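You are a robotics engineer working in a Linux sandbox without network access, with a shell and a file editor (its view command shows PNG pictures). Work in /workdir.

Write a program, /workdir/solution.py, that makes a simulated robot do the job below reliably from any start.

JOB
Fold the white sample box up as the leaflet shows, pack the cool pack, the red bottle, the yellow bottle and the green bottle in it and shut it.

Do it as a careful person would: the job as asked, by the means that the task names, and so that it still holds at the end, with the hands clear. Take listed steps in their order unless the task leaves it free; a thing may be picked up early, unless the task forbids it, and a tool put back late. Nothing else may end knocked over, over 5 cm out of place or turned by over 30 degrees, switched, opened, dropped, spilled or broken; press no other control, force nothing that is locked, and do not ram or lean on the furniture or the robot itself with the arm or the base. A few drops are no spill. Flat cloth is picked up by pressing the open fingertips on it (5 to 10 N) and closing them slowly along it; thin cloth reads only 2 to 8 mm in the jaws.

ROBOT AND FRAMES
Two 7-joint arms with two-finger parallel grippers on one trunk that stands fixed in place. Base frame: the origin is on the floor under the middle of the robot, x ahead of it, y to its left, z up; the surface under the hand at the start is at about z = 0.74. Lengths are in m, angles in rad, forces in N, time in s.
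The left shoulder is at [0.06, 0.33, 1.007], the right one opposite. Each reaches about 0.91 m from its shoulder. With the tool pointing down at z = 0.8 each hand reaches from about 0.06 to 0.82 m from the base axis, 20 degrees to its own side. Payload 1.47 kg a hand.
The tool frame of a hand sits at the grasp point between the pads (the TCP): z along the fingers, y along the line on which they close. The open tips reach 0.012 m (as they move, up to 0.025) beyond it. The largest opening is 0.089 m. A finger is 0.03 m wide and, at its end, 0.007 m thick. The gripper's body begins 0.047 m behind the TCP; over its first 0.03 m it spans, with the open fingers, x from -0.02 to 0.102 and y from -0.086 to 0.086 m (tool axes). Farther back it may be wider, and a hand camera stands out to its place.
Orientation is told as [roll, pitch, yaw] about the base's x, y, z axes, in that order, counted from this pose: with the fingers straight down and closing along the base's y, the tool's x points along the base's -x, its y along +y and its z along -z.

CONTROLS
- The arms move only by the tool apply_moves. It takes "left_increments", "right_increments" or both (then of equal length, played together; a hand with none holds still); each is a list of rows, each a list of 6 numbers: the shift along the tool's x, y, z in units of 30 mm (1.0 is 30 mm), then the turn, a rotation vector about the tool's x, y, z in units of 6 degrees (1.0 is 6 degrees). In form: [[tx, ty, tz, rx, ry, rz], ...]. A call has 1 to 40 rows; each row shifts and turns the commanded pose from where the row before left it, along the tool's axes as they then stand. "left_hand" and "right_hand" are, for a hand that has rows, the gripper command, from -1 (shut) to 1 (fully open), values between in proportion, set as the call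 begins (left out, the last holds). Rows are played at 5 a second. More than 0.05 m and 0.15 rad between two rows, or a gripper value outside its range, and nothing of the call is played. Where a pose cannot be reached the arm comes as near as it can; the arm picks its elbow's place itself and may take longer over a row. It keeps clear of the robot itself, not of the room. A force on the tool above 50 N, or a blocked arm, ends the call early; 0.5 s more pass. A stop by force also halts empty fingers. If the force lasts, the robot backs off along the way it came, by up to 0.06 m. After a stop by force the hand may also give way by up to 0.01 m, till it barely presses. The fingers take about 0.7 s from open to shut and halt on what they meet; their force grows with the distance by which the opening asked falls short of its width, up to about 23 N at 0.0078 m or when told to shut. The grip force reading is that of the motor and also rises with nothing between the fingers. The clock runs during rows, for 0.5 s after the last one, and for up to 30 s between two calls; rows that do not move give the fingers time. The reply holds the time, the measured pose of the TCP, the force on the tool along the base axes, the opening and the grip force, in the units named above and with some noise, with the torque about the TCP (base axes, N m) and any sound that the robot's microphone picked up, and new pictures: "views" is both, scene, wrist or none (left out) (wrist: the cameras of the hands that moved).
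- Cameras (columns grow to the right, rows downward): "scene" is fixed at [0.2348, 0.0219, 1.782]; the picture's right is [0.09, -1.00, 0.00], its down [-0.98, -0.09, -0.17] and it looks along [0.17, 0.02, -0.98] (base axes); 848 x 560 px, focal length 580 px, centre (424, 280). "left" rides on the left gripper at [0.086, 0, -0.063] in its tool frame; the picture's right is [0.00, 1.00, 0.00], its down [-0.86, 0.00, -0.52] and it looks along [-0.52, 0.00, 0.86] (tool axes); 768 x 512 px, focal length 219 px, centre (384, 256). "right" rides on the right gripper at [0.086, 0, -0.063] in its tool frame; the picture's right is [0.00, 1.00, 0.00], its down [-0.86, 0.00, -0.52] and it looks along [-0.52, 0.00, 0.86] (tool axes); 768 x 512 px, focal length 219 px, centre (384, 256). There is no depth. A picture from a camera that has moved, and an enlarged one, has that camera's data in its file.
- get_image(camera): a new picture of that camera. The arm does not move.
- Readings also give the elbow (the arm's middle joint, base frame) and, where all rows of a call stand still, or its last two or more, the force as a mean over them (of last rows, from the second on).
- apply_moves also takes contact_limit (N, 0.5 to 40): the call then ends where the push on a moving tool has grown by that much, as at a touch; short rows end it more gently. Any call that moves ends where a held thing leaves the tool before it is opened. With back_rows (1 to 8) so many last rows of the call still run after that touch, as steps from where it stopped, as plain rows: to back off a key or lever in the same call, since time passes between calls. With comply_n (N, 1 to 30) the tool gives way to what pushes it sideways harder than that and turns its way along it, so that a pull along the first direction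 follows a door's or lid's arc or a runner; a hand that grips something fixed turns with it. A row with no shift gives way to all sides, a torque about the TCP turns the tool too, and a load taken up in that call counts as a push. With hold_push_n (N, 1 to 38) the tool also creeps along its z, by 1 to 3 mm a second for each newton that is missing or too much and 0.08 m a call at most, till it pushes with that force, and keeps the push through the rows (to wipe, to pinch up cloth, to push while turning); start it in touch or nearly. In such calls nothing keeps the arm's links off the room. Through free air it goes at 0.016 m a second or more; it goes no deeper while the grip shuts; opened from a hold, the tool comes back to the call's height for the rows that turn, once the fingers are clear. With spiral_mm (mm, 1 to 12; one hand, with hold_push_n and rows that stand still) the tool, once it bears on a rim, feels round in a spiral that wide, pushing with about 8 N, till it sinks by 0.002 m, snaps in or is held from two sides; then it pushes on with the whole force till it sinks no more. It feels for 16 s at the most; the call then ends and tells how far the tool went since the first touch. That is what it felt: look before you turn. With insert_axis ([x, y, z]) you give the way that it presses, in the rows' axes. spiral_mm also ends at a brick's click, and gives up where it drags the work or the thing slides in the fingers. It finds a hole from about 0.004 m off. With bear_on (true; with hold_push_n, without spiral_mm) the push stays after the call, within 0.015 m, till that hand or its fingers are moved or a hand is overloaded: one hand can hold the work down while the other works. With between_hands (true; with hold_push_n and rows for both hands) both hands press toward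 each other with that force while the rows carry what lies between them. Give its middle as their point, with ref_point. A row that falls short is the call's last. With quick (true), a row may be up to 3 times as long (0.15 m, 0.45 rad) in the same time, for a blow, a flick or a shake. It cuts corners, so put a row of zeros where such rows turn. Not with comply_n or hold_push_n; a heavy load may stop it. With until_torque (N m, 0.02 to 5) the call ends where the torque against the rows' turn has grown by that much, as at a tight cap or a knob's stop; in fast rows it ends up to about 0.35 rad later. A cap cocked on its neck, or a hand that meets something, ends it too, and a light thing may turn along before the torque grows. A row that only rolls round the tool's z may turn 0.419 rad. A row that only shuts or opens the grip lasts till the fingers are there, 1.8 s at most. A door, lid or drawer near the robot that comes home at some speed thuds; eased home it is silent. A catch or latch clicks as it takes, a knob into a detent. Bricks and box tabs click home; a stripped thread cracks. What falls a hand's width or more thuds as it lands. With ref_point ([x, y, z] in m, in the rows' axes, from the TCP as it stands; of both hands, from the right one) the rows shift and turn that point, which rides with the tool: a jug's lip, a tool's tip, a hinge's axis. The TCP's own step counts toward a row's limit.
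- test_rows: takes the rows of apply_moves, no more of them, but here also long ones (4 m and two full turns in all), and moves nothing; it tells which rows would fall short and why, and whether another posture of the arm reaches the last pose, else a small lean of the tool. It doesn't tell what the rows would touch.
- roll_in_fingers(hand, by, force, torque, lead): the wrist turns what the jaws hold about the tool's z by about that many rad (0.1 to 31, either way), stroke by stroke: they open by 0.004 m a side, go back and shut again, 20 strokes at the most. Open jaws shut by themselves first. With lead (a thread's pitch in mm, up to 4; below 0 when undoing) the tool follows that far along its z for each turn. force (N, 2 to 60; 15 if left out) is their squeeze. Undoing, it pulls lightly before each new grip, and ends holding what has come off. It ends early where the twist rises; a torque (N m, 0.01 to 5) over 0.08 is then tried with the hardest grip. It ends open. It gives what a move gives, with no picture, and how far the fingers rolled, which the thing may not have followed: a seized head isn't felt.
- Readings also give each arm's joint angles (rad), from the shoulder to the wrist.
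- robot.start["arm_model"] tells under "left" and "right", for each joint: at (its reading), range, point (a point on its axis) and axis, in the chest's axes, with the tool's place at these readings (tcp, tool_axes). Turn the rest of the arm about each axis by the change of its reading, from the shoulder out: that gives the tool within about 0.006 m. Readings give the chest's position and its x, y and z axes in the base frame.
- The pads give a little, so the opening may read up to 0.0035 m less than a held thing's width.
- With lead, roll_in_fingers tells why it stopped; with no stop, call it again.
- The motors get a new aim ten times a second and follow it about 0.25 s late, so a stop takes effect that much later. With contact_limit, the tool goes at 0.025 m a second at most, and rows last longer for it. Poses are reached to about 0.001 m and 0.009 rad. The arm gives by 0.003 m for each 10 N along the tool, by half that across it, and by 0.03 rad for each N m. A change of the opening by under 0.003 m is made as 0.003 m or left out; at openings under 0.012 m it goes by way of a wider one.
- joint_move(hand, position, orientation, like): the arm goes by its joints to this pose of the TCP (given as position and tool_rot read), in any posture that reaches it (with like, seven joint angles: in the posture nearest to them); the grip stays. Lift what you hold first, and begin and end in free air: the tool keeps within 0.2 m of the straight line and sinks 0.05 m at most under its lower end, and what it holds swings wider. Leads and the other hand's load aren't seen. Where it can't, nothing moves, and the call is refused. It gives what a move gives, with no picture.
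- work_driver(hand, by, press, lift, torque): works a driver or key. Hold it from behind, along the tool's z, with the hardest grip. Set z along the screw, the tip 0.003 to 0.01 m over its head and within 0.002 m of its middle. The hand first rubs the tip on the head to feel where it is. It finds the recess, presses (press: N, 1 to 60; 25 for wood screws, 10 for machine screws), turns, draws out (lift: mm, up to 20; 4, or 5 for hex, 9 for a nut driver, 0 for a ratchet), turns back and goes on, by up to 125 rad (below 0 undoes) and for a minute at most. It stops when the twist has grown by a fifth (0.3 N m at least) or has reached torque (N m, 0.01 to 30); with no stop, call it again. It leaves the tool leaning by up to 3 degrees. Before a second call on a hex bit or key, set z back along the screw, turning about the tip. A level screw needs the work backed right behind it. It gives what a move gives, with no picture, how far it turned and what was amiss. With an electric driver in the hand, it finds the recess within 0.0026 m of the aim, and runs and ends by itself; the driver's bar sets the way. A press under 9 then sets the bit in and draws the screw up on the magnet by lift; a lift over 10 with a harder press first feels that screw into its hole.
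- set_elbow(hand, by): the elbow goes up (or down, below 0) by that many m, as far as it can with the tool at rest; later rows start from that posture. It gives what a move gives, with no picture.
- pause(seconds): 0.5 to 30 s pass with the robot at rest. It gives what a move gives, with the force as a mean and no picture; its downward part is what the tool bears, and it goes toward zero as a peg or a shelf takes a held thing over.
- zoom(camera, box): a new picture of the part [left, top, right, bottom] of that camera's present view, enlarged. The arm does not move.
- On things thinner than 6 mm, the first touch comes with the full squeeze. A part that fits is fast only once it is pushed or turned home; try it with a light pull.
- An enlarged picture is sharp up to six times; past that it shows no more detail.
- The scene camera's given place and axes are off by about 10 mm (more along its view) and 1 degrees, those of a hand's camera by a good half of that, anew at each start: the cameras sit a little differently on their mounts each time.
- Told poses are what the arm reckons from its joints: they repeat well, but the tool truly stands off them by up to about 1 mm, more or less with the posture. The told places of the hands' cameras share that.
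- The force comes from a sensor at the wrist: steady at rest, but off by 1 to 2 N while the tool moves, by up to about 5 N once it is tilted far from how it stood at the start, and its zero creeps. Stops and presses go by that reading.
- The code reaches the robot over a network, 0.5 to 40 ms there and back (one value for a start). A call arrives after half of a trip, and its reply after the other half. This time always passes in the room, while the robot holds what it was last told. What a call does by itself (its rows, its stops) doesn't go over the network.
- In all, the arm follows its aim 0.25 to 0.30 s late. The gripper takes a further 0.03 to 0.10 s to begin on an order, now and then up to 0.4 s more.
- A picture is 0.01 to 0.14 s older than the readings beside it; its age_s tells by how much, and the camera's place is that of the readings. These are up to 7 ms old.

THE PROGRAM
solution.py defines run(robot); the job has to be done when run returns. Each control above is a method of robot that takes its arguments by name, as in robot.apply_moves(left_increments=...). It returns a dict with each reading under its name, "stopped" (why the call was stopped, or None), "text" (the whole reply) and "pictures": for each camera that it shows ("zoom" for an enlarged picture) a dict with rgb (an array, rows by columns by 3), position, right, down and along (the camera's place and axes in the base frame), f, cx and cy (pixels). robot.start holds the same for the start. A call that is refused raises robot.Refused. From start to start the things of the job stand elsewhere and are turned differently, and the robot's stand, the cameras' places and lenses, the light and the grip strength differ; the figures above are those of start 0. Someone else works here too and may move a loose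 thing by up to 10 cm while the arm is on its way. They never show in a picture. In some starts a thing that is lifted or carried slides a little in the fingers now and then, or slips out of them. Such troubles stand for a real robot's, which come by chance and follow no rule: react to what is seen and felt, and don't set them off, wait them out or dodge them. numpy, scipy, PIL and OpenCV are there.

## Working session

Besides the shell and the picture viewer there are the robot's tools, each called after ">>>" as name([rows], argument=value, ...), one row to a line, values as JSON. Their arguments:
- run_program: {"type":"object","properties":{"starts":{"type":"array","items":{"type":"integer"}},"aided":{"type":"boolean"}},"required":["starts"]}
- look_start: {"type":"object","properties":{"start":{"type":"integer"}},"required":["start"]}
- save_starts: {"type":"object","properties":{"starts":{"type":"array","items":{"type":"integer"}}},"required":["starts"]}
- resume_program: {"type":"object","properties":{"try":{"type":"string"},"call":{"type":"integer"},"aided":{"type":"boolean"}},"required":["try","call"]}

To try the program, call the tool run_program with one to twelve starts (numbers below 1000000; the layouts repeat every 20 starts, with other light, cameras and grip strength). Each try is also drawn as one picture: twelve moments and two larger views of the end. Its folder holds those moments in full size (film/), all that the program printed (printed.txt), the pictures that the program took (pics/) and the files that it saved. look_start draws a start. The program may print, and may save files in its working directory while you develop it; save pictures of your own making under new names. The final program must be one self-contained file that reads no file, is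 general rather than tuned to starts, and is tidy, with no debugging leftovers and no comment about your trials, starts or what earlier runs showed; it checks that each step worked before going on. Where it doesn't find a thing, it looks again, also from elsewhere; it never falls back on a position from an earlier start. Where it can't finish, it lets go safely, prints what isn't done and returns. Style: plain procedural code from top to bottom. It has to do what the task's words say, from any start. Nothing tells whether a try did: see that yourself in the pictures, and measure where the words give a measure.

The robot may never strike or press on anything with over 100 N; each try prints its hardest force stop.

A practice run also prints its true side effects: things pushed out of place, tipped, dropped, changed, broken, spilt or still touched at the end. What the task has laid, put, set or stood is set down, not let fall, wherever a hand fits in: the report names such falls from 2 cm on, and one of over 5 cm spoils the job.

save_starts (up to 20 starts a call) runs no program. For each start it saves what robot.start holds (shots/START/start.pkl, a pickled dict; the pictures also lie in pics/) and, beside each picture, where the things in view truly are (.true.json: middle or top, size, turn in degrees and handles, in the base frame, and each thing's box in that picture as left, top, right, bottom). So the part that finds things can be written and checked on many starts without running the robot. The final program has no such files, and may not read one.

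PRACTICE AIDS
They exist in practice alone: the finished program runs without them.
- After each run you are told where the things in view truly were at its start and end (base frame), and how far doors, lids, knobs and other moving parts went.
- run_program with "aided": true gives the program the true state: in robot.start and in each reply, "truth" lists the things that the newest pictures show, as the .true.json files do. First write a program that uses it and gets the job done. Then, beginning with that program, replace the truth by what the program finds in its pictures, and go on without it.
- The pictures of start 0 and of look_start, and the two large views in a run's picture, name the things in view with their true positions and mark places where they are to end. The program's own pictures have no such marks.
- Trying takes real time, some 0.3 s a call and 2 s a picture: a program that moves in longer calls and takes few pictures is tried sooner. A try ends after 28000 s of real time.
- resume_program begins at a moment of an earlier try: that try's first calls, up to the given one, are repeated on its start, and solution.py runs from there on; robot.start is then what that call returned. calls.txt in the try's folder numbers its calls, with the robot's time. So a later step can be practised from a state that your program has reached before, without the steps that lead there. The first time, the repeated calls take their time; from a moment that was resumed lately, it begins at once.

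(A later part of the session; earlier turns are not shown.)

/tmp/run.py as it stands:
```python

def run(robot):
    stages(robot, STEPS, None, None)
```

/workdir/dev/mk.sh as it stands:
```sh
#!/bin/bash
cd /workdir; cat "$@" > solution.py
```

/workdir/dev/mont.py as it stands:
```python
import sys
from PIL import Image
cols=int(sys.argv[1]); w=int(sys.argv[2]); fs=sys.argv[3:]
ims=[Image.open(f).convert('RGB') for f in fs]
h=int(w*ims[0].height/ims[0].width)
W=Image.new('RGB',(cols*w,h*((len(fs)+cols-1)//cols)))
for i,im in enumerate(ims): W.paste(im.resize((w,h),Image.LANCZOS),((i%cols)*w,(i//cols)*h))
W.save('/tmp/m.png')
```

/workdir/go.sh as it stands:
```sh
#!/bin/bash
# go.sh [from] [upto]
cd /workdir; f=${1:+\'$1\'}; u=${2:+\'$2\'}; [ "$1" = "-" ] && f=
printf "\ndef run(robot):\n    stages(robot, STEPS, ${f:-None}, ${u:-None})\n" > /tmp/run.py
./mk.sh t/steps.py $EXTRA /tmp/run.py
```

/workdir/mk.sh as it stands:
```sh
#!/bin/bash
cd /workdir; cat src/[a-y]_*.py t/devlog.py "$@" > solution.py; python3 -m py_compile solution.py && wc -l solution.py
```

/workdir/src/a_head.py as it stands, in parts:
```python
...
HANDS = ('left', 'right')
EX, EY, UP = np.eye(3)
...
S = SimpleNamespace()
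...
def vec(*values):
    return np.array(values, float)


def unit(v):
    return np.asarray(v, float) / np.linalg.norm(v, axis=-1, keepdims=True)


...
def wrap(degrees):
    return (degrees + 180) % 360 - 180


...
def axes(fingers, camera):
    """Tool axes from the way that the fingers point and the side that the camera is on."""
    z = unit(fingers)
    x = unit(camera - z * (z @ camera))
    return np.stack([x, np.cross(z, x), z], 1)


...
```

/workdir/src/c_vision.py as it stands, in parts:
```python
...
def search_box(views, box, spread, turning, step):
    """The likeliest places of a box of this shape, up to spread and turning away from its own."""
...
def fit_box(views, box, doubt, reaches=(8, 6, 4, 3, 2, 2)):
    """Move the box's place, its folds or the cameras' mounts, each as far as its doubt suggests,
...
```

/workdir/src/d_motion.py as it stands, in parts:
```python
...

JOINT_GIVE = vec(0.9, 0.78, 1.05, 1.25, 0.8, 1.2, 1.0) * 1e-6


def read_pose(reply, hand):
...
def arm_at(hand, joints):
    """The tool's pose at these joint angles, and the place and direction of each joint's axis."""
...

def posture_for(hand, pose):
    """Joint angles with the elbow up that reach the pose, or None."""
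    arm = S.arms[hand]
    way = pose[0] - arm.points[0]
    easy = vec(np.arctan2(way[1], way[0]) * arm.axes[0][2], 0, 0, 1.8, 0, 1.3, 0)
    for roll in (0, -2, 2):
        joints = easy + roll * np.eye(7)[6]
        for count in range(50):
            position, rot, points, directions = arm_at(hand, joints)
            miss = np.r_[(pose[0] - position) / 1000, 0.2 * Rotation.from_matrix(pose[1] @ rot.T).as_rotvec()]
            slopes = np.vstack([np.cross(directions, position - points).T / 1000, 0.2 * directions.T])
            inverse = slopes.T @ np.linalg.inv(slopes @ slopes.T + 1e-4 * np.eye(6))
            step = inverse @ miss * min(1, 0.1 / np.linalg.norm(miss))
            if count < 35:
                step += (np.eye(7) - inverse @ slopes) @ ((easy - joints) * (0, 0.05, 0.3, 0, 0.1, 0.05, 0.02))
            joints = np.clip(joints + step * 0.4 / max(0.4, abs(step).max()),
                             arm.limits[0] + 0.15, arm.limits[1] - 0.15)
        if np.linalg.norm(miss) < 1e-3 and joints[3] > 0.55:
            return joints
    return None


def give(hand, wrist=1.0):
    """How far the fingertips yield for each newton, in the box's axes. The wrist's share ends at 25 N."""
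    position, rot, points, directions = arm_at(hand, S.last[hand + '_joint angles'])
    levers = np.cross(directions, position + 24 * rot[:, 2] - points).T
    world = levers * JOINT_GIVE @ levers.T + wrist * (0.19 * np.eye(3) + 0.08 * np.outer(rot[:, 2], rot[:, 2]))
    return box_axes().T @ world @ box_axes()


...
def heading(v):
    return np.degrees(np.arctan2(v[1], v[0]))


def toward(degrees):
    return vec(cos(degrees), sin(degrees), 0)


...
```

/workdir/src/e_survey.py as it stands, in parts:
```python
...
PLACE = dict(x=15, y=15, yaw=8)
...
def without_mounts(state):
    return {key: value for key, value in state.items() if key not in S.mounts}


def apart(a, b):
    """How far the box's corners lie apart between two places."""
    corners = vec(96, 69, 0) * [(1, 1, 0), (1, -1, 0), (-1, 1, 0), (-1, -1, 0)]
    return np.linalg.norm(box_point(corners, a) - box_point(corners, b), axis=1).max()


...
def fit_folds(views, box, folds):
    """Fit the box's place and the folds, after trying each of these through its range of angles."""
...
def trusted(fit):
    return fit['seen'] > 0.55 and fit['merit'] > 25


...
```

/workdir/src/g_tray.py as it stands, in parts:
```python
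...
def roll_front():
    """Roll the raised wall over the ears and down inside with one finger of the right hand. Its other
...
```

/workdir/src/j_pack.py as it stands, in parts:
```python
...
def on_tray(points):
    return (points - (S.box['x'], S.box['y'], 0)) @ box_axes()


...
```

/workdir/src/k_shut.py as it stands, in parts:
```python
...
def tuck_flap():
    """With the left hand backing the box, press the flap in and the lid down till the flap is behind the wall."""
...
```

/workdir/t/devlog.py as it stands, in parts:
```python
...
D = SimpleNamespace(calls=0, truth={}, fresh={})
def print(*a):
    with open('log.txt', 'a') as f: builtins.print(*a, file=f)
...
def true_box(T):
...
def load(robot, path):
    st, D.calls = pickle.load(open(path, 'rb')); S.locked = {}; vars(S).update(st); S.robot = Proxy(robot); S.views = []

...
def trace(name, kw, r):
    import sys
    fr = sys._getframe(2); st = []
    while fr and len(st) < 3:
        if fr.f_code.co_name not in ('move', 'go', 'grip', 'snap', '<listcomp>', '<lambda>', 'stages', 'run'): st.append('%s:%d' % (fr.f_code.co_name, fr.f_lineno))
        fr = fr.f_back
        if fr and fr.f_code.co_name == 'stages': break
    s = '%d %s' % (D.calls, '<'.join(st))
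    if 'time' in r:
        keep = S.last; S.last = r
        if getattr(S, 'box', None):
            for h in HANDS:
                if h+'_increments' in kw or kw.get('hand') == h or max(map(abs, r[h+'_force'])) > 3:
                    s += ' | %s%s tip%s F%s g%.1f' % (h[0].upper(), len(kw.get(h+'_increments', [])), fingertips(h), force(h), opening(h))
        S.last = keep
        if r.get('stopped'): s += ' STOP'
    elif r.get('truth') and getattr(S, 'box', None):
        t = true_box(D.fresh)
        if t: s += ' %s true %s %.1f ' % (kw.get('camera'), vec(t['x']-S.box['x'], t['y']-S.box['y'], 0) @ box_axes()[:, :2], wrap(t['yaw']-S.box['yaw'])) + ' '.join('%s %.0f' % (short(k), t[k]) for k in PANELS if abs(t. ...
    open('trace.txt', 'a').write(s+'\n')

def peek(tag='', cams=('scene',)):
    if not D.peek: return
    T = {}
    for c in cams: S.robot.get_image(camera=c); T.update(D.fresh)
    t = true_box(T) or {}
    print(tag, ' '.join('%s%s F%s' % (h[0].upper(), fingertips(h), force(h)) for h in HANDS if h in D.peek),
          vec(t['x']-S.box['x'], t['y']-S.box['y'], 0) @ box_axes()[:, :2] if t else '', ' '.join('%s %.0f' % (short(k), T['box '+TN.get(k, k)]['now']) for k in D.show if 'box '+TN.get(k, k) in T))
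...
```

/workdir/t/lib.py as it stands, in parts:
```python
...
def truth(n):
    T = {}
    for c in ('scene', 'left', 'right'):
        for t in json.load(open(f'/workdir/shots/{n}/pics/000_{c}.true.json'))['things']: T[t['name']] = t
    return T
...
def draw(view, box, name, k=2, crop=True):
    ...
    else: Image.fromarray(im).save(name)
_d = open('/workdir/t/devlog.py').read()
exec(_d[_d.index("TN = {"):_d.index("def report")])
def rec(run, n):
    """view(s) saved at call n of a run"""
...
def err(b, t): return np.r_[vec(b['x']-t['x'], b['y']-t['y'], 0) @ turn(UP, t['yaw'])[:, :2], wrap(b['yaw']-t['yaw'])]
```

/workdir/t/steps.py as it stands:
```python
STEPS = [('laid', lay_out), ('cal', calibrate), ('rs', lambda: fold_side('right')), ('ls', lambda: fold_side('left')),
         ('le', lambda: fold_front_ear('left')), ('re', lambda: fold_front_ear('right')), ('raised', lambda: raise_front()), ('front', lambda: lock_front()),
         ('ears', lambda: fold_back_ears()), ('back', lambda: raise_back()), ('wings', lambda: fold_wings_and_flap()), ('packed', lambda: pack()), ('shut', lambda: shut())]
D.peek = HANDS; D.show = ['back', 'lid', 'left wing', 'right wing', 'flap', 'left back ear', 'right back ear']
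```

```bash
cd /workdir; python3 - <<'E'
exec(open('/workdir/t/lib.py').read())
run='/workdir/runs/060_start3'
S.locked={}
v=rec(run,186)[0]; S.mounts=v.d['mounts']; S.mount_doubt=2; v=rec(run,186)[0]
b=v.d['box']; f=fit_folds([v],b,{})
print({k:round(x,1) for k,x in without_mounts(f).items()}); print({k:round(x,1) for k,x in v.true.items()}); print(err(f,v.true))
draw(v,f,'/tmp/a.png',2,False)
t={**b,**v.true}; g=fit_box([v],t,{},(2,)); print(g['seen'],g['merit']); draw(v,t,'/tmp/b.png',2,False)
E
python3 dev/mont.py 2 900 /tmp/a.png /tmp/b.png
```

```text
{'x': np.float64(474.2), 'y': np.float64(211.2), 'yaw': np.float64(-58.5), 'seen': np.float32(0.7), 'merit': np.float32(84.8), 'right side': np.float64(89.8), 'right front ear': np.float64(90.0), 'right back ear': np.float64(-0.9), 'left side': np.float64(89.2), 'left front ear': np.float64(90.9), 'left back ear': np.float64(-4.2), 'front': np.float64(89.9), 'top': np.float64(78.4), 'inner': np.float64(100.7)}
{'x': np.float64(474.0), 'y': np.float64(209.8), 'yaw': np.float64(-58.8), 'front': 89.4, 'top': 78.2, 'inner': 100.6, 'back': -0.0, 'left side': 88.4, 'left front ear': 89.5, 'left back ear': -4.2, 'right side': 89.9, 'right front ear': 89.6, 'right back ear': -0.7}
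[-1.12  0.9   0.34]
0.38532603 19.62498
```

View /tmp/m.png

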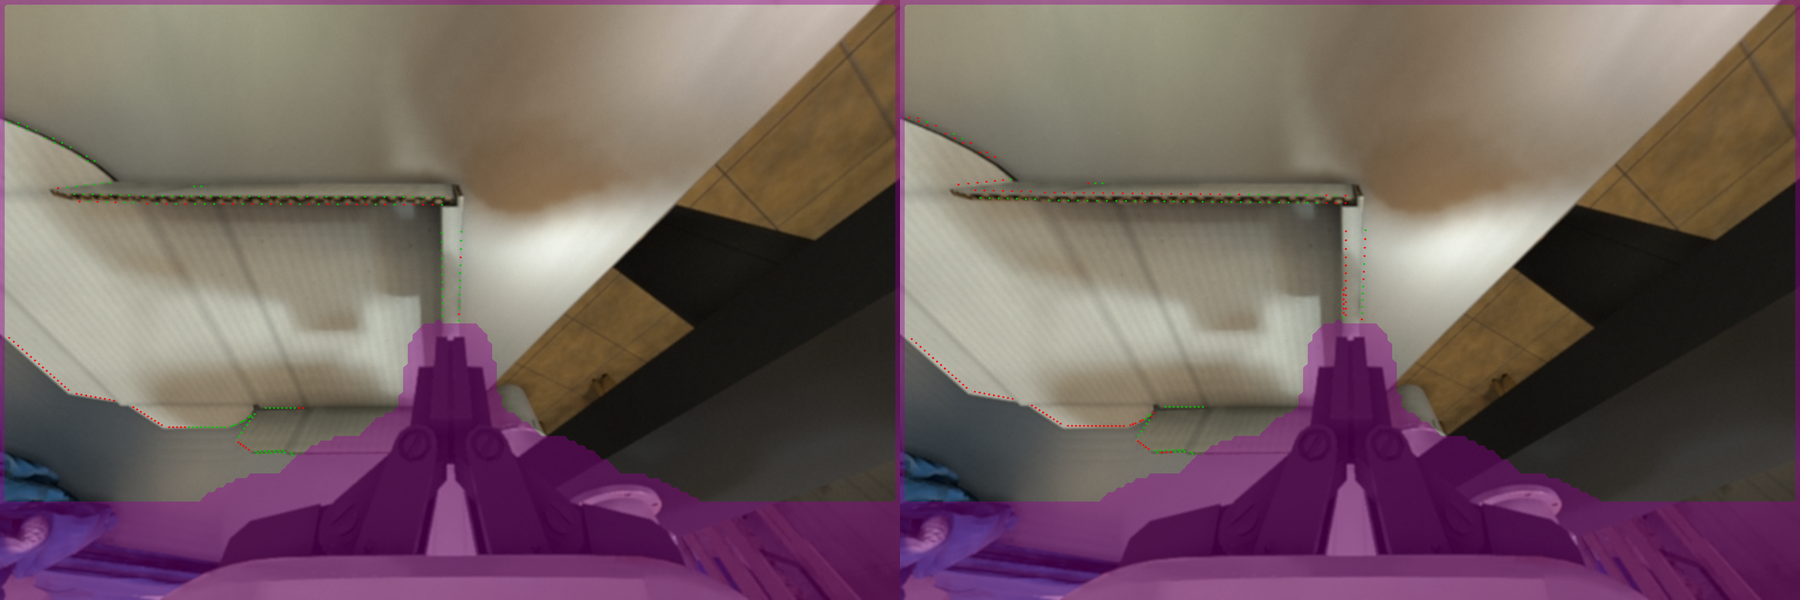

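```bash
cd /workdir; nproc; cat > t/t8.py <<'E'
exec(open('/workdir/t/lib.py').read())
import sys, multiprocessing as mp
cv2.setNumThreads(1)
def groups(run):
    out=[]; last=None
    for l in open(run+'/trace.txt'):
        w=l.split()
        if w[1].startswith('track'):
            if last and last[0]==w[1] and last[1]==int(w[0])-1 and w[2]=='right' and len(out[-1][1])==1: out[-1][1].append(int(w[0]))
            else: out.append((w[1],[int(w[0])]))
            last=(w[1],int(w[0]))
    return out
def job(a):
    run,who,ns=a
    d=pickle.load(open(f'{run}/v{ns[0]:03d}.pkl','rb')); S.mounts=d['mounts']; S.mount_doubt=2
    V=[rec(run,n)[0] for n in ns]; b=d['box']; T={}
    for v in V: T.update(v.T)
    t=true_box(T)
    if not t: return
    S.locked=['front','top','inner','left side','right side','left front ear','right front ear'] if b.get('top')==82 else []
    f=fit_folds(V,b,{})
    s='%s %d %s n%d prior %s | local %s s%.2f m%.0f'%(run[-6:],ns[0],re.sub(r':\d+','',who)[6:],len(V),err(b,t).round(1),err(f,t).round(1),f['seen'],f['merit'])
    bad=abs(err(f,t)[:2]).max()>2.5
    if f['seen']<0.75 or not trusted(f):
        g=max([fit_folds(V,fit_box(V,box,PLACE),{}) for box in search_box(V,b,136,45,8)],key=lambda o:o['merit'])
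        if g['merit']>f['merit'] and apart(f,g)>2: s+=' | glob %s s%.2f m%.0f'%(err(g,t).round(1),g['seen'],g['merit']); bad=True
    return s if bad or not trusted(f) else ''
jobs=[(r,w,n) for r in sorted(glob.glob('/workdir/runs/%s_start*'%sys.argv[1])) for w,n in groups(r) if not re.search(r'overview:\d+<fold_|fold_back_ear',w)]
with mp.Pool(8) as p: R=p.map(job,jobs,4)
print(len(jobs)); print('\n'.join(r for r in R if r))
E
time OMP_NUM_THREADS=1 python3 t/t8.py 060 | sed 's/  */ /g'
```

```text
2
225
start1 120 stayed<hold_base n2 prior [-0.4 0.1 -0.2] | local [-0.1 -0.7 -0.5] s0.50 m49
start1 337 put<pack_item n1 prior [ 0.6 -1.3 -0.1] | local [ 2.9 -1.2 -0.5] s0.83 m89
start1 354 put<pack_item n1 prior [ 0.3 -1. -0.2] | local [ 4.4 -0.9 0.4] s0.78 m71
start1 379 tuck_flap<shut n2 prior [-1.2 -0.6 -0.3] | local [ 0.2 -3.1 -0. ] s0.81 m150
start1 389 press_lid<shut n1 prior [0. 0. 0.] | local [ 2.1 -1. 0.3] s0.50 m36 | glob [ 6. -22.5 0.2] s0.57 m54
tart10 146 squeeze_front<lock_front n2 prior [-2.6 9.8 0. ] | local [ 1.6 10.6 0.3] s0.57 m101
start3 171 squeeze_front<lock_front n2 prior [-2.5 10.5 0.2] | local [-0.2 3.6 0.4] s0.64 m132 | glob [-0.1 1.1 0.4] s0.73 m171
start3 182 stayed<hover n1 prior [-0.2 1.2 0.4] | local [-0.8 1.1 0.4] s0.66 m81 | glob [-1.6 5.5 0.8] s0.72 m95
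start3 186 stayed<hover n1 prior [0.3 1.1 0.5] | local [-1.1 0.9 0.3] s0.68 m85 | glob [-1.2 5.4 0.8] s0.73 m96
start3 190 stayed<hover n1 prior [0.8 1. 0.5] | local [-1. 1.2 0.4] s0.62 m72 | glob [-1. 5.9 1. ] s0.67 m83
start3 194 stayed<hover n1 prior [0.6 1.1 0.5] | local [-0.9 1.2 0.4] s0.65 m78 | glob [-0.8 6.2 1. ] s0.71 m91
start5 180 squeeze_front<lock_front n2 prior [-2. 7.7 0.1] | local [-0.9 9.7 -0.4] s0.64 m119 | glob [-0.5 2.6 -0.2] s0.81 m197
start5 294 put<pack_item n1 prior [-0.8 -0.4 -0.1] | local [-0.3 -2.8 -0.2] s0.81 m118
start7 353 press_lid<shut n1 prior [ 0.3 -0. 0.1] | local [ 4.2 -3.4 0.1] s0.40 m24
start8 239 overview<hover n1 prior [ 1. 1.8 -0.1] | local [ 0.9 2.7 -0.1] s0.47 m52
real	1m6.639s
user	2m9.333s
sys	0m1.955s
```

```bash
cd /workdir; cat > t/x.py <<'E'
D.peek = HANDS; D.show = ['front', 'top', 'inner', 'left side', 'right side', 'left front ear', 'right front ear']
_go = go
def go(*a, **k):
    r = _go(*a, **k); peek('[%d]' % D.calls, ('left', 'right', 'scene')); t = true_box(D.truth); print('    yaw %.1f' % wrap(t['yaw']-S.box['yaw']), D.truth['box'].get('tilt')); return r
STEPS[7] = ('front', lambda: roll_front())
E
EXTRA=t/x.py ./go.sh 060_start2:raised front
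```

```text
1749 solution.py
```

>>> resume_program(try="060_start2", call=139, aided=true)

```text
start 2: the program ran to its end; ended at 298 s after 55 calls; force stops 0; side effects: lab box right side is still touched; lab box left side is still touched; lab box inner is still touched; picture: runs/061_start2/film.png
truly, at the start (base frame, m): white sample box middle [0.484, 0.243, 0.741], turned -48.0 degrees; cool pack middle [0.544, 0.017, 0.758], turned 109.0 degrees; white sample box inside top [0.485, 0.244, 0.743], turned -48.0 degrees; red bottle middle [0.638, -0.07, 0.763], turned 109.0 degrees; yellow bottle middle [0.581, -0.09, 0.763], turned 109.0 degrees; green bottle middle [0.524, -0.11, 0.763], turned 109.0 degrees; white sample box front wall middle [0.417, 0.182, 0.741], turned to -0.0 degrees (shut 90.0, open 0.0); white sample box wall top middle [0.398, 0.165, 0.741], turned to -0.0 degrees (shut 90.0, open 0.0); white sample box inner wall middle [0.38, 0.149, 0.741], turned to 0.0 degrees (shut 90.0, open 0.0); white sample box left front ear middle [0.336, 0.268, 0.741], turned to -0.0 degrees (shut 90.0, open 0.0); white sample box left side middle [0.404, 0.33, 0.741], turned to 0.0 degrees (shut 90.0, open 0.0); white sample box right front ear middle [0.495, 0.093, 0.741], turned to -0.0 degrees (shut 90.0, open 0.0); white sample board middle [0.563, -0.04, 0.744], turned 109.0 degrees; white sample box back wall middle [0.551, 0.304, 0.741], turned to -0.0 degrees (shut 90.0, open 0.0); white sample box right side middle [0.563, 0.156, 0.741], turned to 0.0 degrees (shut 90.0, open 0.0); white sample box left back ear middle [0.471, 0.391, 0.741], turned to 0.0 degrees (shut 90.0, open 0.0)
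truly, at the end (base frame, m): white sample box middle [0.455, 0.239, 0.741], turned -58.0 degrees; cool pack middle [0.544, 0.017, 0.758], turned 109.0 degrees; white sample box inside top [0.456, 0.24, 0.743], turned -58.0 degrees; red bottle middle [0.638, -0.07, 0.763], turned 109.0 degrees; yellow bottle middle [0.581, -0.09, 0.763], turned 109.0 degrees; green bottle middle [0.524, -0.11, 0.763], turned 109.0 degrees; white sample box left side middle [0.404, 0.322, 0.763], turned to 89.9 degrees (shut 90.0, open 0.0); white sample box right side middle [0.506, 0.157, 0.763], turned to 89.7 degrees (shut 90.0, open 0.0); white sample box right front ear middle [0.435, 0.146, 0.763], turned to 89.2 degrees (shut 90.0, open 0.0); white sample box left back ear middle [0.479, 0.371, 0.763], turned to -6.1 degrees (shut 90.0, open 0.0); white sample box left front ear middle [0.362, 0.264, 0.763], turned to 89.8 degrees (shut 90.0, open 0.0); white sample box inner wall middle [0.416, 0.216, 0.779], turned to 14.4 degrees (shut 90.0, open 0.0); white sample box wall top middle [0.396, 0.203, 0.784], turned to 94.3 degrees (shut 90.0, open 0.0); white sample box front wall middle [0.394, 0.202, 0.763], turned to 85.3 degrees (shut 90.0, open 0.0); white sample box right back ear middle [0.582, 0.204, 0.763], turned to -0.6 degrees (shut 90.0, open 0.0); white sample box back wall middle [0.532, 0.287, 0.741], turned to 0.0 degrees (shut 90.0, open 0.0)
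truly, parts that move: white sample box front wall turns from 90 (shut) to 0 (open) degrees: -0 at the start, -0.1 to 91.6 on the way, 85.3 at the end; white sample box wall top turns from 90 (shut) to 0 (open) degrees: -0 at the start, -0 to 96 on the way, 94.3 at the end; white sample box inner wall turns from 90 (shut) to 0 (open) degrees: 0 at the start, 0 to 14.4 on the way, 14.4 at the end; white sample box left front ear turns from 90 (shut) to 0 (open) degrees: -0 at the start, -19.5 to 169.9 on the way, 89.8 at the end; white sample box left side turns from 90 (shut) to 0 (open) degrees: 0 at the start, 0 to 143.7 on the way, 89.9 at the end; white sample box right front ear turns from 90 (shut) to 0 (open) degrees: -0 at the start, -11.4 to 167.9 on the way, 89.2 at the end; white sample box back wall turns from 90 (shut) to 0 (open) degrees: -0 at the start, -0 to 5.6 on the way, 0 at the end; white sample box right side turns from 90 (shut) to 0 (open) degrees: 0 at the start, 0 to 140.4 on the way, 89.7 at the end
FAILED in front 192 <run_path>.Trouble: the right side is not in the fingers
```

```bash
cd /workdir/runs/061_start2; sed 's/  */ /g' log.txt | cut -c1-200 | head -28; ls pics/*.png | head -30 | tr '\n' ' '
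```

```text
[140] L[-94.9 11.9 8. ] F[-1.1 2.2 10.2] R[ 19.8 -160.8 51.2] F[-0. 0.4 0.2] [ 1.5 -1.1] front 42 top 1 inner 1 ls 90 rs 72 lfe 88 rfe 87
 yaw -0.6 0
[144] L[-94.8 11.7 8. ] F[-1.2 1.6 10.4] R[ 74.4 -172.9 41.4] F[0.1 0.2 0.2] [ 1.6 -1.4] front 42 top 1 inner 1 ls 90 rs 72 lfe 88 rfe 87
 yaw -0.8 0
[148] L[-94.6 11.2 7.9] F[1.2 1. 8.7] R[ 79.5 -87.1 52.1] F[-0.9 -1.2 0.3] [ 2. -1.1] front 87 top 4 inner 4 ls 90 rs 72 lfe 89 rfe 88
 yaw -0.1 0
[152] L[-95.2 13. 7.8] F[0.1 4.8 6.6] R[ 82.1 -61.9 51.9] F[ 1.6 -5. -0.3] [1.7 5.6] front 92 top 14 inner 11 ls 90 rs 72 lfe 113 rfe 95
 yaw 2.9 0
[156] L[-99.4 13.4 7.7] F[-7.7 6.7 6.6] R[ 70.1 -21.7 45.4] F[ 8.7 -6. 2.7] [-2.7 20.6] front 91 top 51 inner 12 ls 90 rs 88 lfe 104 rfe 104
 yaw 11.0 0
[160] L[-99.7 13. 7.7] F[-8.6 5.7 7.3] R[ 67.7 -23.3 42.5] F[ 7.9 -3.4 3. ] [-2.9 19.1] front 91 top 58 inner 11 ls 90 rs 89 lfe 98 rfe 98
 yaw 10.3 0
[164] L[-100. 12.5 7.6] F[-8.7 4.8 7.8] R[ 66.4 -26.4 40.8] F[ 7.3 -2.9 3.1] [-3.1 16.9] front 91 top 62 inner 11 ls 91 rs 89 lfe 96 rfe 96
 yaw 9.3 0
[168] L[-99.8 12.4 7.6] F[-8.7 4.7 7.8] R[ 65.7 -27.2 38.9] F[ 8.2 -3.7 3.1] [-3. 16.6] front 91 top 65 inner 11 ls 91 rs 89 lfe 96 rfe 96
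 yaw 9.2 0
[172] L[-99.8 12.4 7.6] F[-8.6 4.9 7.5] R[ 65.6 -25.9 35.5] F[ 7.7 -6.7 5.3] [-2.9 16.7] front 91 top 73 inner 11 ls 90 rs 89 lfe 97 rfe 97
 yaw 9.3 0
[176] L[-99.7 12.4 7.6] F[-8.3 4.8 7.5] R[ 65.1 -25.1 31.7] F[ 7.8 -4.7 4.9] [-2.9 16.7] front 91 top 79 inner 9 ls 90 rs 89 lfe 97 rfe 97
 yaw 9.3 0
 [180] STOP stopped in row 5 (right hand): the held thing left the tool; the commanded pose is now the
[181] L[-94.8 11.7 7.1] F[1.4 0.6 9.1] R[ 93.9 -26.6 23.9] F[-2.7 0.8 5.1] [1.8 0.6] front 88 top 89 inner 8 ls 90 rs 89 lfe 89 rfe 94
 yaw 0.0 0
[185] L[-94.2 11.5 7.3] F[1.9 0.6 9. ] R[ 93.6 -29.8 18.3] F[-3.3 2.9 5.9] [ 2.2 -0.4] front 86 top 96 inner 11 ls 90 rs 90 lfe 89 rfe 89
 yaw -0.6 0
[189] L[-93.8 11.4 7.2] F[3.7 0.3 8.6] R[ 88.9 -26.9 10.1] F[-8.1 -0.8 4.2] [ 3. -0.2] front 85 top 94 inner 14 ls 90 rs 90 lfe 90 rfe 89
 yaw -0.2 0
Traceback (most recent call last):
pics/170_right.png pics/172_left.png pics/173_right.png pics/174_scene.png pics/176_left.png pics/177_right.png pics/178_scene.png pics/180_left.png pics/181_right.png pics/182_scene.png pics/184_left.png pics/185_right.png pics/186_scene.png pics/188_left.png pics/189_right.png pics/190_scene.png pics/192_left.png pics/193_right.png pics/194_scene.png pics/196_left.png pics/197_right.png pics/198_scene.png pics/200_left.png pics/201_right.png pics/202_scene.png pics/204_left.png pics/205_right.png pics/206_scene.png pics/208_left.png pics/209_right.png 
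```

```bash
cd /workdir; python3 - <<'E'
p='t/devlog.py'; s=open(p).read()
s=s.replace("        if r.get('stopped'): s += ' STOP'\n","        if r.get('stopped'): s += ' STOP'\n        extra = [l for l in r.get('text', '').splitlines() if 'short' in l or 'reach' in l]\n        if extra: s += ' SHORT %s %s %s' % (extra, np.round(r['left_joint angles'], 2).tolist(), np.round(r['right_joint angles'], 2).tolist())\n")
open(p,'w').write(s)
E
cat > t/x.py <<'E'
D.peek = ()
STEPS.insert(-1, ('tucked', lambda: 0))
def f():
    print(S.arms['right'].limits.round(2).tolist())
    tuck_flap()
STEPS[-1] = ('shut', f)
E
EXTRA=t/x.py ./go.sh 060_start1:tucked; grep tucked runs/060_start1/log.txt | cut -c1-60
```

```text
1752 solution.py
[374] t743 tucked box 419 227 -92.3 seen 0.87 err [-2.5 -1.7
```

>>> resume_program(try="060_start1", call=374, aided=true)

```text
start 1: the program ran to its end; ended at 769 s after 13 calls; force stops 0; side effects: none; picture: runs/062_start1/film.png
truly, at the start (base frame, m): white sample box middle [0.434, 0.331, 0.741], turned -46.0 degrees; cool pack middle [0.482, -0.095, 0.758], turned 27.0 degrees; white sample box inside top [0.435, 0.333, 0.743], turned -46.0 degrees; red bottle middle [0.407, -0.2, 0.763], turned 27.0 degrees; yellow bottle middle [0.38, -0.146, 0.763], turned 27.0 degrees; green bottle middle [0.353, -0.092, 0.763], turned 27.0 degrees; white sample board middle [0.428, -0.122, 0.744], turned 27.0 degrees; white sample box right front ear middle [0.45, 0.182, 0.741], turned to -0.0 degrees (shut 90.0, open 0.0); white sample box wall top middle [0.351, 0.25, 0.741], turned to -0.0 degrees (shut 90.0, open 0.0); white sample box front wall middle [0.369, 0.268, 0.741], turned to -0.0 degrees (shut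 90.0, open 0.0); white sample box inner wall middle [0.334, 0.233, 0.741], turned to 0.0 degrees (shut 90.0, open 0.0); white sample box right side middle [0.516, 0.247, 0.741], turned to 0.0 degrees (shut 90.0, open 0.0); white sample box right back ear middle [0.581, 0.31, 0.741], turned to 0.0 degrees (shut 90.0, open 0.0); white sample box left front ear middle [0.285, 0.351, 0.741], turned to -0.0 degrees (shut 90.0, open 0.0); white sample box back wall middle [0.499, 0.395, 0.741], turned to -0.0 degrees (shut 90.0, open 0.0); white sample box left side middle [0.351, 0.416, 0.741], turned to 0.0 degrees (shut 90.0, open 0.0)
truly, at the end (base frame, m): white sample box middle [0.417, 0.224, 0.741], turned -92.0 degrees; white sample box right lid wing middle [0.414, 0.132, 0.781], turned to 87.0 degrees (shut 90.0, open 0.0); white sample box right side middle [0.413, 0.128, 0.763], turned to 89.0 degrees (shut 90.0, open 0.0); white sample box lid flap middle [0.348, 0.227, 0.796], turned to 54.6 degrees (shut 90.0, open 0.0); white sample box wall top middle [0.351, 0.227, 0.785], turned to 82.8 degrees (shut 90.0, open 0.0); white sample box front wall middle [0.348, 0.227, 0.763], turned to 89.3 degrees (shut 90.0, open 0.0); white sample box lid middle [0.423, 0.224, 0.796], turned to 78.8 degrees (shut 90.0, open 0.0); white sample box right back ear middle [0.48, 0.149, 0.763], turned to 90.1 degrees (shut 90.0, open 0.0); white sample box left lid wing middle [0.421, 0.317, 0.781], turned to 86.8 degrees (shut 90.0, open 0.0); white sample box left side middle [0.421, 0.321, 0.763], turned to 88.7 degrees (shut 90.0, open 0.0); white sample box left back ear middle [0.486, 0.294, 0.763], turned to 90.1 degrees (shut 90.0, open 0.0); white sample box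 back wall middle [0.486, 0.222, 0.763], turned to 90.6 degrees (shut 90.0, open 0.0); white sample board middle [0.428, -0.122, 0.744], turned 27.0 degrees
truly, parts that move: white sample box right front ear turns from 90 (shut) to 0 (open) degrees: -0 at the start, -10.8 to 166.4 on the way, 89.5 at the end; white sample box wall top turns from 90 (shut) to 0 (open) degrees: -0 at the start, -0 to 97.8 on the way, 82.8 at the end; white sample box front wall turns from 90 (shut) to 0 (open) degrees: -0 at the start, -0 to 91.7 on the way, 89.3 at the end; white sample box inner wall turns from 90 (shut) to 0 (open) degrees: 0 at the start, 0 to 109.1 on the way, 96.2 at the end; white sample box right side turns from 90 (shut) to 0 (open) degrees: 0 at the start, 0 to 140.1 on the way, 89 at the end; white sample box right back ear turns from 90 (shut) to 0 (open) degrees: 0 at the start, -10.8 to 172 on the way, 90.1 at the end; white sample box left front ear turns from 90 (shut) to 0 (open) degrees: -0 at the start, -17.9 to 169.4 on the way, 89.5 at the end; white sample box back wall turns from 90 (shut) to 0 (open) degrees: -0 at the start, -0.1 to 90.6 on the way, 90.6 at the end
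```

```bash
cd /workdir/runs/062_start1; head -1 log.txt; sed 's/  */ /g' trace.txt | head -8 | cut -c1-700
```

```text
[[-3.05, -2.02, -3.05, -0.05, -3.05, -1.66, -3.05], [3.05, 2.06, 3.05, 3.16, 3.05, 3.11, 3.05]]
375 tuck_flap:1596<f:1748 | L13 tip[ 0.1 45.7 85.7] F[-0.4 -0. 0.1] g30.4
376 tuck_flap:1597<f:1748 | L3 tip[-0.4 49.7 65.9] F[-0.2 0.1 -0.6] g79.9
377 tuck_flap:1598<f:1748 | L9 tip[-0.1 36.6 54.7] F[-0.8 2.5 2.2] g80.5
378 tuck_flap:1599<f:1748 | R36 tip[119.5 -84.1 109.1] F[0.3 0. 0.3] g0.0 SHORT ['right hand out of reach, approached as far as the arm can: row 19 (row 19: the arm would meet the other arm; short by 0.005 m and 0.122 rad)'] [-2.15, -0.62, 2.26, 1.92, 0.5, 1.38, 1.37] [1.06, 0.26, -0.07, 2.0, 0.09, 0.87, -0.16]
379 track:692<tuck_flap:1601<f:1748 left true [1.5 0.9] 0.3 top 83 inner 96 back 91 lid 68 flap 55 ls 89 lbe 90 lw 86 rbe 90 rw 87
380 track:692<tuck_flap:1601<f:1748 right true [1.5 0.9] 0.3 top 83 inner 96 back 91 lid 68 flap 55 ls 89 lbe 90 lw 86 rbe 90 rw 87
381 lower:521<tuck_flap:1602<f:1748 | R4 tip[109. -82.7 82.1] F[-0.1 0.1 0.4] g0.0
382 tuck_flap:1603<f:1748 | L15 tip[-0.2 35.9 54. ] F[-0.9 1. 1.6] g79.9 | R15 tip[ 144.6 -100.4 70.1] F[-0.4 0. 0.2] g0.0
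```

```bash
cd /workdir; cat > /tmp/q.py <<'E'
exec(open('/workdir/t/lib.py').read())
for run,n in (('060_start1',380),('060_start7',344),('060_start8',0),('060_start10',0),('060_start5',0)):
    R='/workdir/runs/'+run
    if not n: n=[int(l.split()[0]) for l in open(R+'/trace.txt') if re.search('track.*tuck_flap',l)][-1]
    st,_=pickle.load(open(R+'/S_tucked.pkl','rb')); vars(S).update(st)
    d=pickle.load(open(f'{R}/v{n:03d}.pkl','rb'))['reply']
    print(run)
    for h in HANDS:
        j=np.array(d[h+'_joint angles']); p,rot,pts,dirs=arm_at(h,j)
        print(' ',h,j.round(2),'elbow',on_tray(pts[3]).round(0),'wrist',on_tray(pts[5]).round(0),'tcp',on_tray(p).round(0), 'sh', on_tray(pts[0]).round(0))
print(pts.round(0))
E
python3 /tmp/q.py; ls runs/062_start1/film
```

```text
060_start1
  left [-2.15 -0.63  2.25  1.92  0.5   1.38  1.37] elbow [  49. -214.  485.] wrist [ 14.  94. 321.] tcp [-1. 43. 68.] sh [ -88. -363.  267.]
  right [ 1.06  0.26 -0.07  2.    0.09  0.88 -0.16] elbow [ 461. -277.  537.] wrist [ 191. -116.  380.] tcp [120. -84. 134.] sh [ 571. -337.  267.]
060_start7
  left [-0.24  0.28  0.5   2.22 -0.01  1.15  1.83] elbow [-107. -168.  537.] wrist [-19.  94. 320.] tcp [ 0. 43. 67.] sh [-100. -294.  267.]
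  right [ 0.87  0.46  0.51  1.81 -0.52  0.99 -1.07] elbow [ 411. -193.  510.] wrist [  91. -155.  370.] tcp [  26. -110.  124.] sh [ 560. -279.  267.]
060_start8
  left [-0.49  0.5   0.76  2.   -0.22  1.25  1.98] elbow [-150. -176.  505.] wrist [-30.  97. 320.] tcp [-0. 44. 69.] sh [ -99. -347.  267.]
  right [ 1.09  0.52  0.2   1.69 -0.45  0.91 -1.61] elbow [ 387. -268.  495.] wrist [  76. -184.  357.] tcp [   0. -117.  119.] sh [ 561. -347.  267.]
060_start10
  left [-0.52  0.59  0.83  1.94 -0.3   1.29  2.02] elbow [-164. -176.  491.] wrist [-33. 100. 318.] tcp [-0. 44. 68.] sh [ -95. -360.  267.]
  right [ 0.89  0.56  0.43  1.67 -0.58  0.97 -1.51] elbow [ 395. -235.  490.] wrist [  75. -175.  359.] tcp [   0. -116.  119.] sh [ 565. -335.  267.]
060_start5
  left [-0.45  0.56  0.75  1.93 -0.26  1.29  1.97] elbow [-146. -184.  495.] wrist [-29.  97. 319.] tcp [ 1. 44. 68.] sh [ -87. -366.  267.]
  right [ 1.03  0.55  0.24  1.65 -0.48  0.94 -1.57] elbow [ 393. -251.  491.] wrist [  76. -179.  358.] tcp [   0. -115.  120.] sh [ 573. -331.  267.]
[[  60. -330.  267.]
 [  60. -330.  267.]
 [ 138. -199.  517.]
 [ 149. -155.  491.]
 [ 238.  158.  358.]
 [ 238.  158.  358.]
 [ 267.  232.  265.]]
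00_0s.png
01_29s.png
02_66s.png
03_94s.png
04_126s.png
05_170s.png
06_252s.png
07_323s.png
08_401s.png
09_497s.png
10_687s.png
11_769s.png
```

```bash
cd /workdir; cat > /tmp/q.py <<'E'
exec(open('/workdir/t/lib.py').read())
import sys
def swivel(h,j):
    p,rot,pts,dirs=arm_at(h,j); a=unit(pts[5]-pts[0]); e=pts[3]-pts[0]; up=unit(UP-a*a[2]); side=np.cross(up,a)*(1 if h=='left' else -1)
    return np.degrees(np.arctan2(e@side,e@up))
for run in sys.argv[1:]:
    R='/workdir/runs/'+run; print(run)
    for f in sorted(glob.glob(R+'/S_*.pkl'),key=lambda f:pickle.load(open(f,'rb'))[1]):
        st,n=pickle.load(open(f,'rb')); vars(S).update(st)
        print('  %-7s'%f.split('S_')[1][:-4],' | '.join('%4.0f %s'%(swivel(h,S.last[h+'_joint angles']),np.array(S.last[h+'_joint angles'])[:3].round(1)) for h in HANDS))
E
python3 /tmp/q.py 060_start1 060_start7 060_start8
```

```text
060_start1
  laid      -1 [ 0.1 -0.5  0. ] |   -0 [ 0.3 -0.7  0. ]
  cal      -22 [-0.7 -0.6  0.6] |  -11 [ 1.1  0.6 -0.3]
  rs       -23 [-0.7 -0.6  0.7] |  -13 [ 1.1  0.6 -0.4]
  ls       -25 [-0.8 -0.6  0.7] |  -12 [ 1.1  0.6 -0.3]
  le       -22 [-0.7 -0.6  0.7] |  -11 [ 1.   0.6 -0.3]
  re       -28 [-0.8 -0.6  0.8] |  -13 [ 1.1  0.6 -0.4]
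  raised     7 [-1.1  0.1  1.1] |  -19 [ 1.4  0.7 -0.5]
  front    -46 [-0.9 -0.9  0.9] |  -23 [ 1.4  0.8 -0.6]
  ears     -19 [-0.9 -0.4  0.9] |  -26 [ 1.6  0.8 -0.7]
  back       4 [-1.   0.1  0.9] |  -25 [ 1.6  0.8 -0.7]
  wings    -35 [-1.1 -0.6  1. ] |  -19 [ 1.6  0.4 -0.8]
  packed   -30 [-1.7 -0.5  1.3] |  -10 [ 1.4  0.6 -0.3]
  tucked   -10 [-2.3 -0.2  1.9] |   -2 [ 1.   0.4 -0.1]
060_start7
  laid      -8 [-0.1 -0.6  0.2] |   -1 [ 0.3 -0.7  0. ]
  cal      -35 [-0.9 -0.7  0.8] |  -10 [ 1.   0.6 -0.3]
  rs       -38 [-1.  -0.8  0.8] |  -10 [ 1.   0.7 -0.3]
  ls       -37 [-0.9 -0.8  0.8] |  -11 [ 1.1  0.7 -0.3]
  le       -17 [-0.5 -0.6  0.5] |  -11 [ 1.1  0.6 -0.3]
  re       -18 [-0.6 -0.6  0.5] |  -10 [ 1.   0.6 -0.3]
  raised    -0 [-0.6 -0.   0.6] |  -16 [ 1.4  0.7 -0.4]
  front    -31 [-0.6 -0.8  0.6] |  -20 [ 1.4  0.7 -0.5]
  ears      -8 [-0.2 -0.5  0.2] |  -20 [ 1.7  0.6 -0.6]
  back       3 [ 0.1 -0.2 -0.3] |  -19 [ 1.7  0.6 -0.6]
  wings     -4 [-0.1 -0.6  0.1] |  -13 [ 1.8  0.3 -0.9]
  packed    -2 [-0.4 -0.4  0.1] |    4 [1.1 0.5 0.2]
  tucked    -0 [-0.4 -0.1  0. ] |    7 [0.6 0.3 0.4]
060_start8
  laid      -6 [-0.  -0.5  0.2] |   -0 [ 0.3 -0.7  0. ]
  cal      -34 [-0.9 -0.7  0.9] |  -11 [ 1.   0.6 -0.3]
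  rs       -37 [-1.  -0.7  0.9] |  -11 [ 1.   0.6 -0.3]
  ls       -34 [-0.9 -0.7  0.8] |  -12 [ 1.   0.6 -0.3]
  le       -22 [-0.7 -0.6  0.6] |  -11 [ 1.   0.6 -0.3]
  re       -24 [-0.7 -0.6  0.7] |  -11 [ 1.   0.6 -0.3]
  raised     4 [-0.9  0.1  0.9] |  -16 [ 1.3  0.7 -0.5]
  front    -39 [-0.7 -0.8  0.9] |  -21 [ 1.4  0.7 -0.6]
  ears     -14 [-0.7 -0.4  0.6] |  -25 [ 1.6  0.8 -0.7]
  back      -1 [-0.6 -0.   0.4] |  -25 [ 1.6  0.8 -0.7]
  wings    -17 [-0.6 -0.5  0.5] |  -18 [ 1.6  0.4 -0.8]
  packed    -9 [-1.  -0.3  0.6] |   -9 [ 1.4  0.6 -0.3]
  tucked     0 [-1.   0.   0.6] |   -1 [ 0.9  0.4 -0.1]
  shut     -14 [-0.5 -0.5  0.5] |   -5 [ 1.2  0.3 -0.3]
```

```bash
cd /workdir; cat >> t/devlog.py <<'E'

def arm_gap(r):
    P = {}
    for h in HANDS:
        p, rot, pts, _ = arm_at(h, r[h+'_joint angles']); P[h] = []
        for nm, a, b in (('up', pts[0], pts[3]), ('fore', pts[3], pts[5]), ('wrist', pts[5], pts[6]), ('flange', pts[6], p-rot[:, 2]*120)):
            P[h] += [(nm, a+(b-a)*t) for t in np.linspace(0, 1, 12)]
    A, B = (np.array([q for _, q in P[h]]) for h in HANDS); d = np.linalg.norm(A[:, None]-B[None], axis=2); i, j = np.unravel_index(d.argmin(), d.shape)
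    return '%.0f %s/%s' % (d[i, j], P['left'][i][0], P['right'][j][0])
E
cat > /tmp/q.py <<'E'
exec(open('/workdir/t/lib.py').read()); exec(_d[_d.index('def arm_gap'):])
for run in ('060_start1','060_start7','060_start8','060_start10','060_start5'):
    R='/workdir/runs/'+run; st,_=pickle.load(open(R+'/S_tucked.pkl','rb')); vars(S).update(st); out=[]
    for l in open(R+'/trace.txt'):
        if l.split()[1].startswith('track'):
            n=int(l.split()[0]); d=pickle.load(open(f'{R}/v{n:03d}.pkl','rb'))['reply']; g=arm_gap(d)
            if int(g.split()[0])<225 and l.split()[2]=='right': out.append('%d %s %s'%(n,re.sub(r':\d+','',l.split()[1])[6:22],g))
    print(run,out)
E
python3 /tmp/q.py
```

```text
060_start1 ['61 stayed<hover 216 flange/flange', '84 stayed<hover 217 flange/flange', '89 stayed<hold_base 222 flange/wrist', '156 raise_front 151 wrist/flange', '174 squeeze_front<lo 151 flange/wrist', '184 stayed<hover 141 flange/wrist', '188 stayed<hover 139 flange/wrist', '210 fold_back_ear<fo 180 wrist/flange', '215 stayed<hover 216 wrist/wrist', '228 fold_back_ear<fo 201 flange/wrist', '272 overview<fold_wi 215 wrist/wrist', '287 put<pack_item 181 flange/wrist', '293 look_in<pack_ite 162 fore/fore', '304 put<pack_item 224 flange/wrist', '310 look_in<pack_ite 166 fore/wrist', '343 look_in<pack_ite 167 fore/wrist', '360 look_in<pack_ite 162 fore/fore', '380 tuck_flap<shut 148 fore/wrist']
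060_start7 ['71 stayed<hover 214 flange/flange', '95 stayed<hover 217 flange/flange', '100 stayed<hold_base 222 flange/wrist', '141 raise_front 147 wrist/flange', '159 squeeze_front<lo 153 flange/wrist', '169 stayed<hover 143 flange/wrist', '191 fold_back_ear<fo 197 wrist/flange', '196 stayed<hover 216 wrist/wrist', '209 fold_back_ear<fo 199 flange/wrist', '268 put<pack_item 182 flange/wrist', '274 look_in<pack_ite 217 fore/wrist', '285 put<pack_item 223 flange/wrist', '291 look_in<pack_ite 217 fore/wrist', '308 look_in<pack_ite 217 fore/wrist', '325 look_in<pack_ite 216 fore/wrist', '344 tuck_flap<shut 183 up/wrist']
060_start8 ['71 stayed<hover 215 flange/flange', '94 stayed<hover 218 flange/flange', '98 stayed<hold_base 221 flange/wrist', '139 raise_front 151 wrist/flange', '157 squeeze_front<lo 152 flange/wrist', '167 stayed<hover 143 flange/wrist', '189 fold_back_ear<fo 193 wrist/flange', '194 stayed<hover 216 wrist/wrist', '207 fold_back_ear<fo 202 flange/wrist', '266 put<pack_item 182 flange/wrist', '272 look_in<pack_ite 214 fore/wrist', '303 look_in<pack_ite 212 fore/wrist', '320 look_in<pack_ite 212 fore/wrist', '355 look_in<pack_ite 212 fore/wrist', '375 tuck_flap<shut 195 up/wrist']
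060_start10 ['61 stayed<hover 215 flange/flange', '84 stayed<hover 217 flange/flange', '129 raise_front 145 wrist/flange', '147 squeeze_front<lo 157 flange/wrist', '157 stayed<hover 143 flange/wrist', '161 stayed<hover 141 flange/wrist', '183 fold_back_ear<fo 193 wrist/flange', '188 stayed<hover 217 wrist/wrist', '201 fold_back_ear<fo 203 flange/wrist', '260 put<pack_item 182 flange/wrist', '266 look_in<pack_ite 213 fore/wrist', '283 look_in<pack_ite 211 fore/wrist', '304 look_in<pack_ite 213 fore/wrist', '321 look_in<pack_ite 212 fore/wrist', '341 tuck_flap<shut 201 up/wrist']
060_start5 ['62 stayed<hover 213 flange/flange', '85 stayed<hover 217 wrist/wrist', '90 stayed<hold_base 216 flange/wrist', '102 stayed<hover 219 flange/flange', '106 stayed<hold_base 218 flange/wrist', '163 raise_front 151 wrist/flange', '181 squeeze_front<lo 152 flange/wrist', '191 stayed<hover 143 flange/wrist', '195 stayed<hover 144 flange/wrist', '217 fold_back_ear<fo 196 wrist/flange', '222 stayed<hover 218 wrist/wrist', '235 fold_back_ear<fo 202 flange/wrist', '279 overview<fold_wi 224 wrist/wrist', '294 put<pack_item 181 flange/wrist', '300 look_in<pack_ite 217 fore/wrist', '317 look_in<pack_ite 215 fore/wrist', '334 look_in<pack_ite 214 fore/wrist', '351 look_in<pack_ite 215 fore/wrist', '371 tuck_flap<shut 198 up/wrist']
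```

```bash
cd /workdir; python3 - <<'E'
p='src/d_motion.py'; s=open(p).read()
a=s.index('def posture_for'); b=s.index('def give(')
s=s[:a]+'''def posture_for(hand, pose):
    """Joint angles that reach the pose with the elbow up, the left one well out as well; or None."""
    arm, out = S.arms[hand], ELBOW_OUT[hand]
    bearing = heading(pose[0] - 250 * pose[1][:, 2] - arm.points[0])
    easy = vec(np.radians(bearing) * arm.axes[0][2] + out / 80, -out / 300, -out / 80, 1.8, 0, 1.3, 0)
    side = toward(bearing + 90)
    for roll in (0, -2, 2):
        joints = easy + roll * np.eye(7)[6]
        for count in range(50):
            position, rot, points, directions = arm_at(hand, joints)
            miss = np.r_[(pose[0] - position) / 1000, 0.2 * Rotation.from_matrix(pose[1] @ rot.T).as_rotvec()]
            slopes = np.vstack([np.cross(directions, position - points).T / 1000, 0.2 * directions.T])
            inverse = slopes.T @ np.linalg.inv(slopes @ slopes.T + 1e-4 * np.eye(6))
            step = inverse @ miss * min(1, 0.1 / np.linalg.norm(miss))
            if count < 35:
                swivel = np.r_[np.cross(directions[:3], points[3] - points[:3]) @ side, np.zeros(4)]
                pull = swivel * (out - (points[3] - points[0]) @ side) / 1e5 if out else 0
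                step += (np.eye(7) - inverse @ slopes) @ (
                    pull + (easy - joints) * (0, 0.05, 0.3, 0, 0.1, 0.05, 0.02) * (0.1 if out else 1))
            joints = np.clip(joints + step * 0.4 / max(0.4, abs(step).max()),
                             arm.limits[0] + 0.15, arm.limits[1] - 0.15)
        if np.linalg.norm(miss) < 1e-3 and joints[3] > 0.55:
            return joints
    return None


'''+s[b:]
s=s.replace("JOINT_GIVE = vec(0.9, 0.78, 1.05, 1.25, 0.8, 1.2, 1.0) * 1e-6\n","JOINT_GIVE = vec(0.9, 0.78, 1.05, 1.25, 0.8, 1.2, 1.0) * 1e-6\nELBOW_OUT = {'left': 110, 'right': 0}\n")
open(p,'w').write(s)
E
cat > /tmp/q.py <<'E'
exec(open('/workdir/t/lib.py').read())
st,_=pickle.load(open('/workdir/runs/060_start1/S_tucked.pkl','rb')); vars(S).update(st)
for x,y in ((300,330),(300,150),(400,500),(450,240),(450,50),(600,300),(650,150),(720,330),(700,500)):
  for roll in (-140,0,140):
    p=vec(x,y,150); rot=axes(-UP,toward(heading(p-S.arms['left'].points[0])+roll)); j=posture_for('left',(p,rot))
    if j is None: print(x,y,roll,None); continue
    pts=arm_at('left',j)[2]; print(x,y,roll,j.round(1),'out %.0f z %.0f'%((pts[3]-pts[0])@toward(heading(p-pts[0])+90),pts[3][2]))
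E
python3 /tmp/q.py
```

```text
300 330 -140 [ 0.5 -0.9 -0.5  2.9 -0.4  1.1 -2.1] out 119 z 491
300 330 0 [ 0.5 -0.9 -0.5  2.9 -0.4  1.1  0.4] out 118 z 491
300 330 140 [ 0.5 -0.9 -0.5  2.9 -0.4  1.1  2.8] out 116 z 492
300 150 -140 [ 1.4 -0.6 -0.7  2.7 -0.5  1.  -2.1] out 119 z 527
300 150 0 [ 1.4 -0.6 -0.7  2.7 -0.5  1.   0.4] out 117 z 528
300 150 140 [ 1.3 -0.6 -0.7  2.7 -0.5  1.   2.8] out 115 z 529
400 500 -140 [ 0.7 -0.4 -1.1  2.5 -0.5  0.9 -2.1] out 113 z 543
400 500 0 [ 0.7 -0.4 -1.1  2.5 -0.5  0.9  0.4] out 111 z 543
400 500 140 [ 0.7 -0.4 -1.1  2.5 -0.5  0.9  2.8] out 105 z 546
450 240 -140 [ 1.5 -0.4 -1.3  2.4 -0.5  0.9 -2.1] out 111 z 543
450 240 0 [ 1.5 -0.4 -1.2  2.4 -0.5  0.9  0.4] out 109 z 543
450 240 140 [ 1.5 -0.4 -1.2  2.4 -0.4  0.9  2.8] out 102 z 546
450 50 -140 [ 2.5 -0.4 -1.8  2.1 -0.5  1.  -2.1] out 113 z 526
450 50 0 [ 2.5 -0.4 -1.8  2.1 -0.5  1.   0.4] out 112 z 526
450 50 140 [ 1.   0.1 -0.4  2.1  0.1  0.9  2.4] out -12 z 551
600 300 -140 [ 2.3 -0.6 -2.   1.8 -0.6  1.1 -2. ] out 120 z 497
600 300 0 [ 2.3 -0.6 -2.   1.8 -0.6  1.1  0.4] out 117 z 498
600 300 140 [-0.1  0.3  0.1  1.9 -0.1  1.   2.5] out 10 z 530
650 150 -140 [ 2.7 -0.9 -2.1  1.4 -0.8  1.3 -2. ] out 124 z 436
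650 150 0 [ 2.7 -0.8 -2.1  1.4 -0.7  1.3  0.4] out 118 z 442
650 150 140 [ 2.8 -0.8 -2.1  1.4 -0.7  1.3  2.8] out 114 z 445
720 330 -140 [ 2.5 -1.1 -1.9  1.1 -1.   1.5 -2. ] out 113 z 384
720 330 0 [ 2.6 -1.1 -2.   1.1 -0.9  1.4  0.4] out 106 z 393
720 330 140 [ 2.6 -1.  -2.1  1.1 -0.9  1.4  2.8] out 102 z 399
700 500 -140 [ 2.3 -1.1 -1.9  1.1 -1.   1.5 -2. ] out 111 z 381
700 500 0 [ 2.3 -1.1 -2.   1.1 -0.9  1.5  0.4] out 105 z 391
700 500 140 [ 2.3 -1.  -2.1  1.1 -0.9  1.4  2.8] out 101 z 397
```

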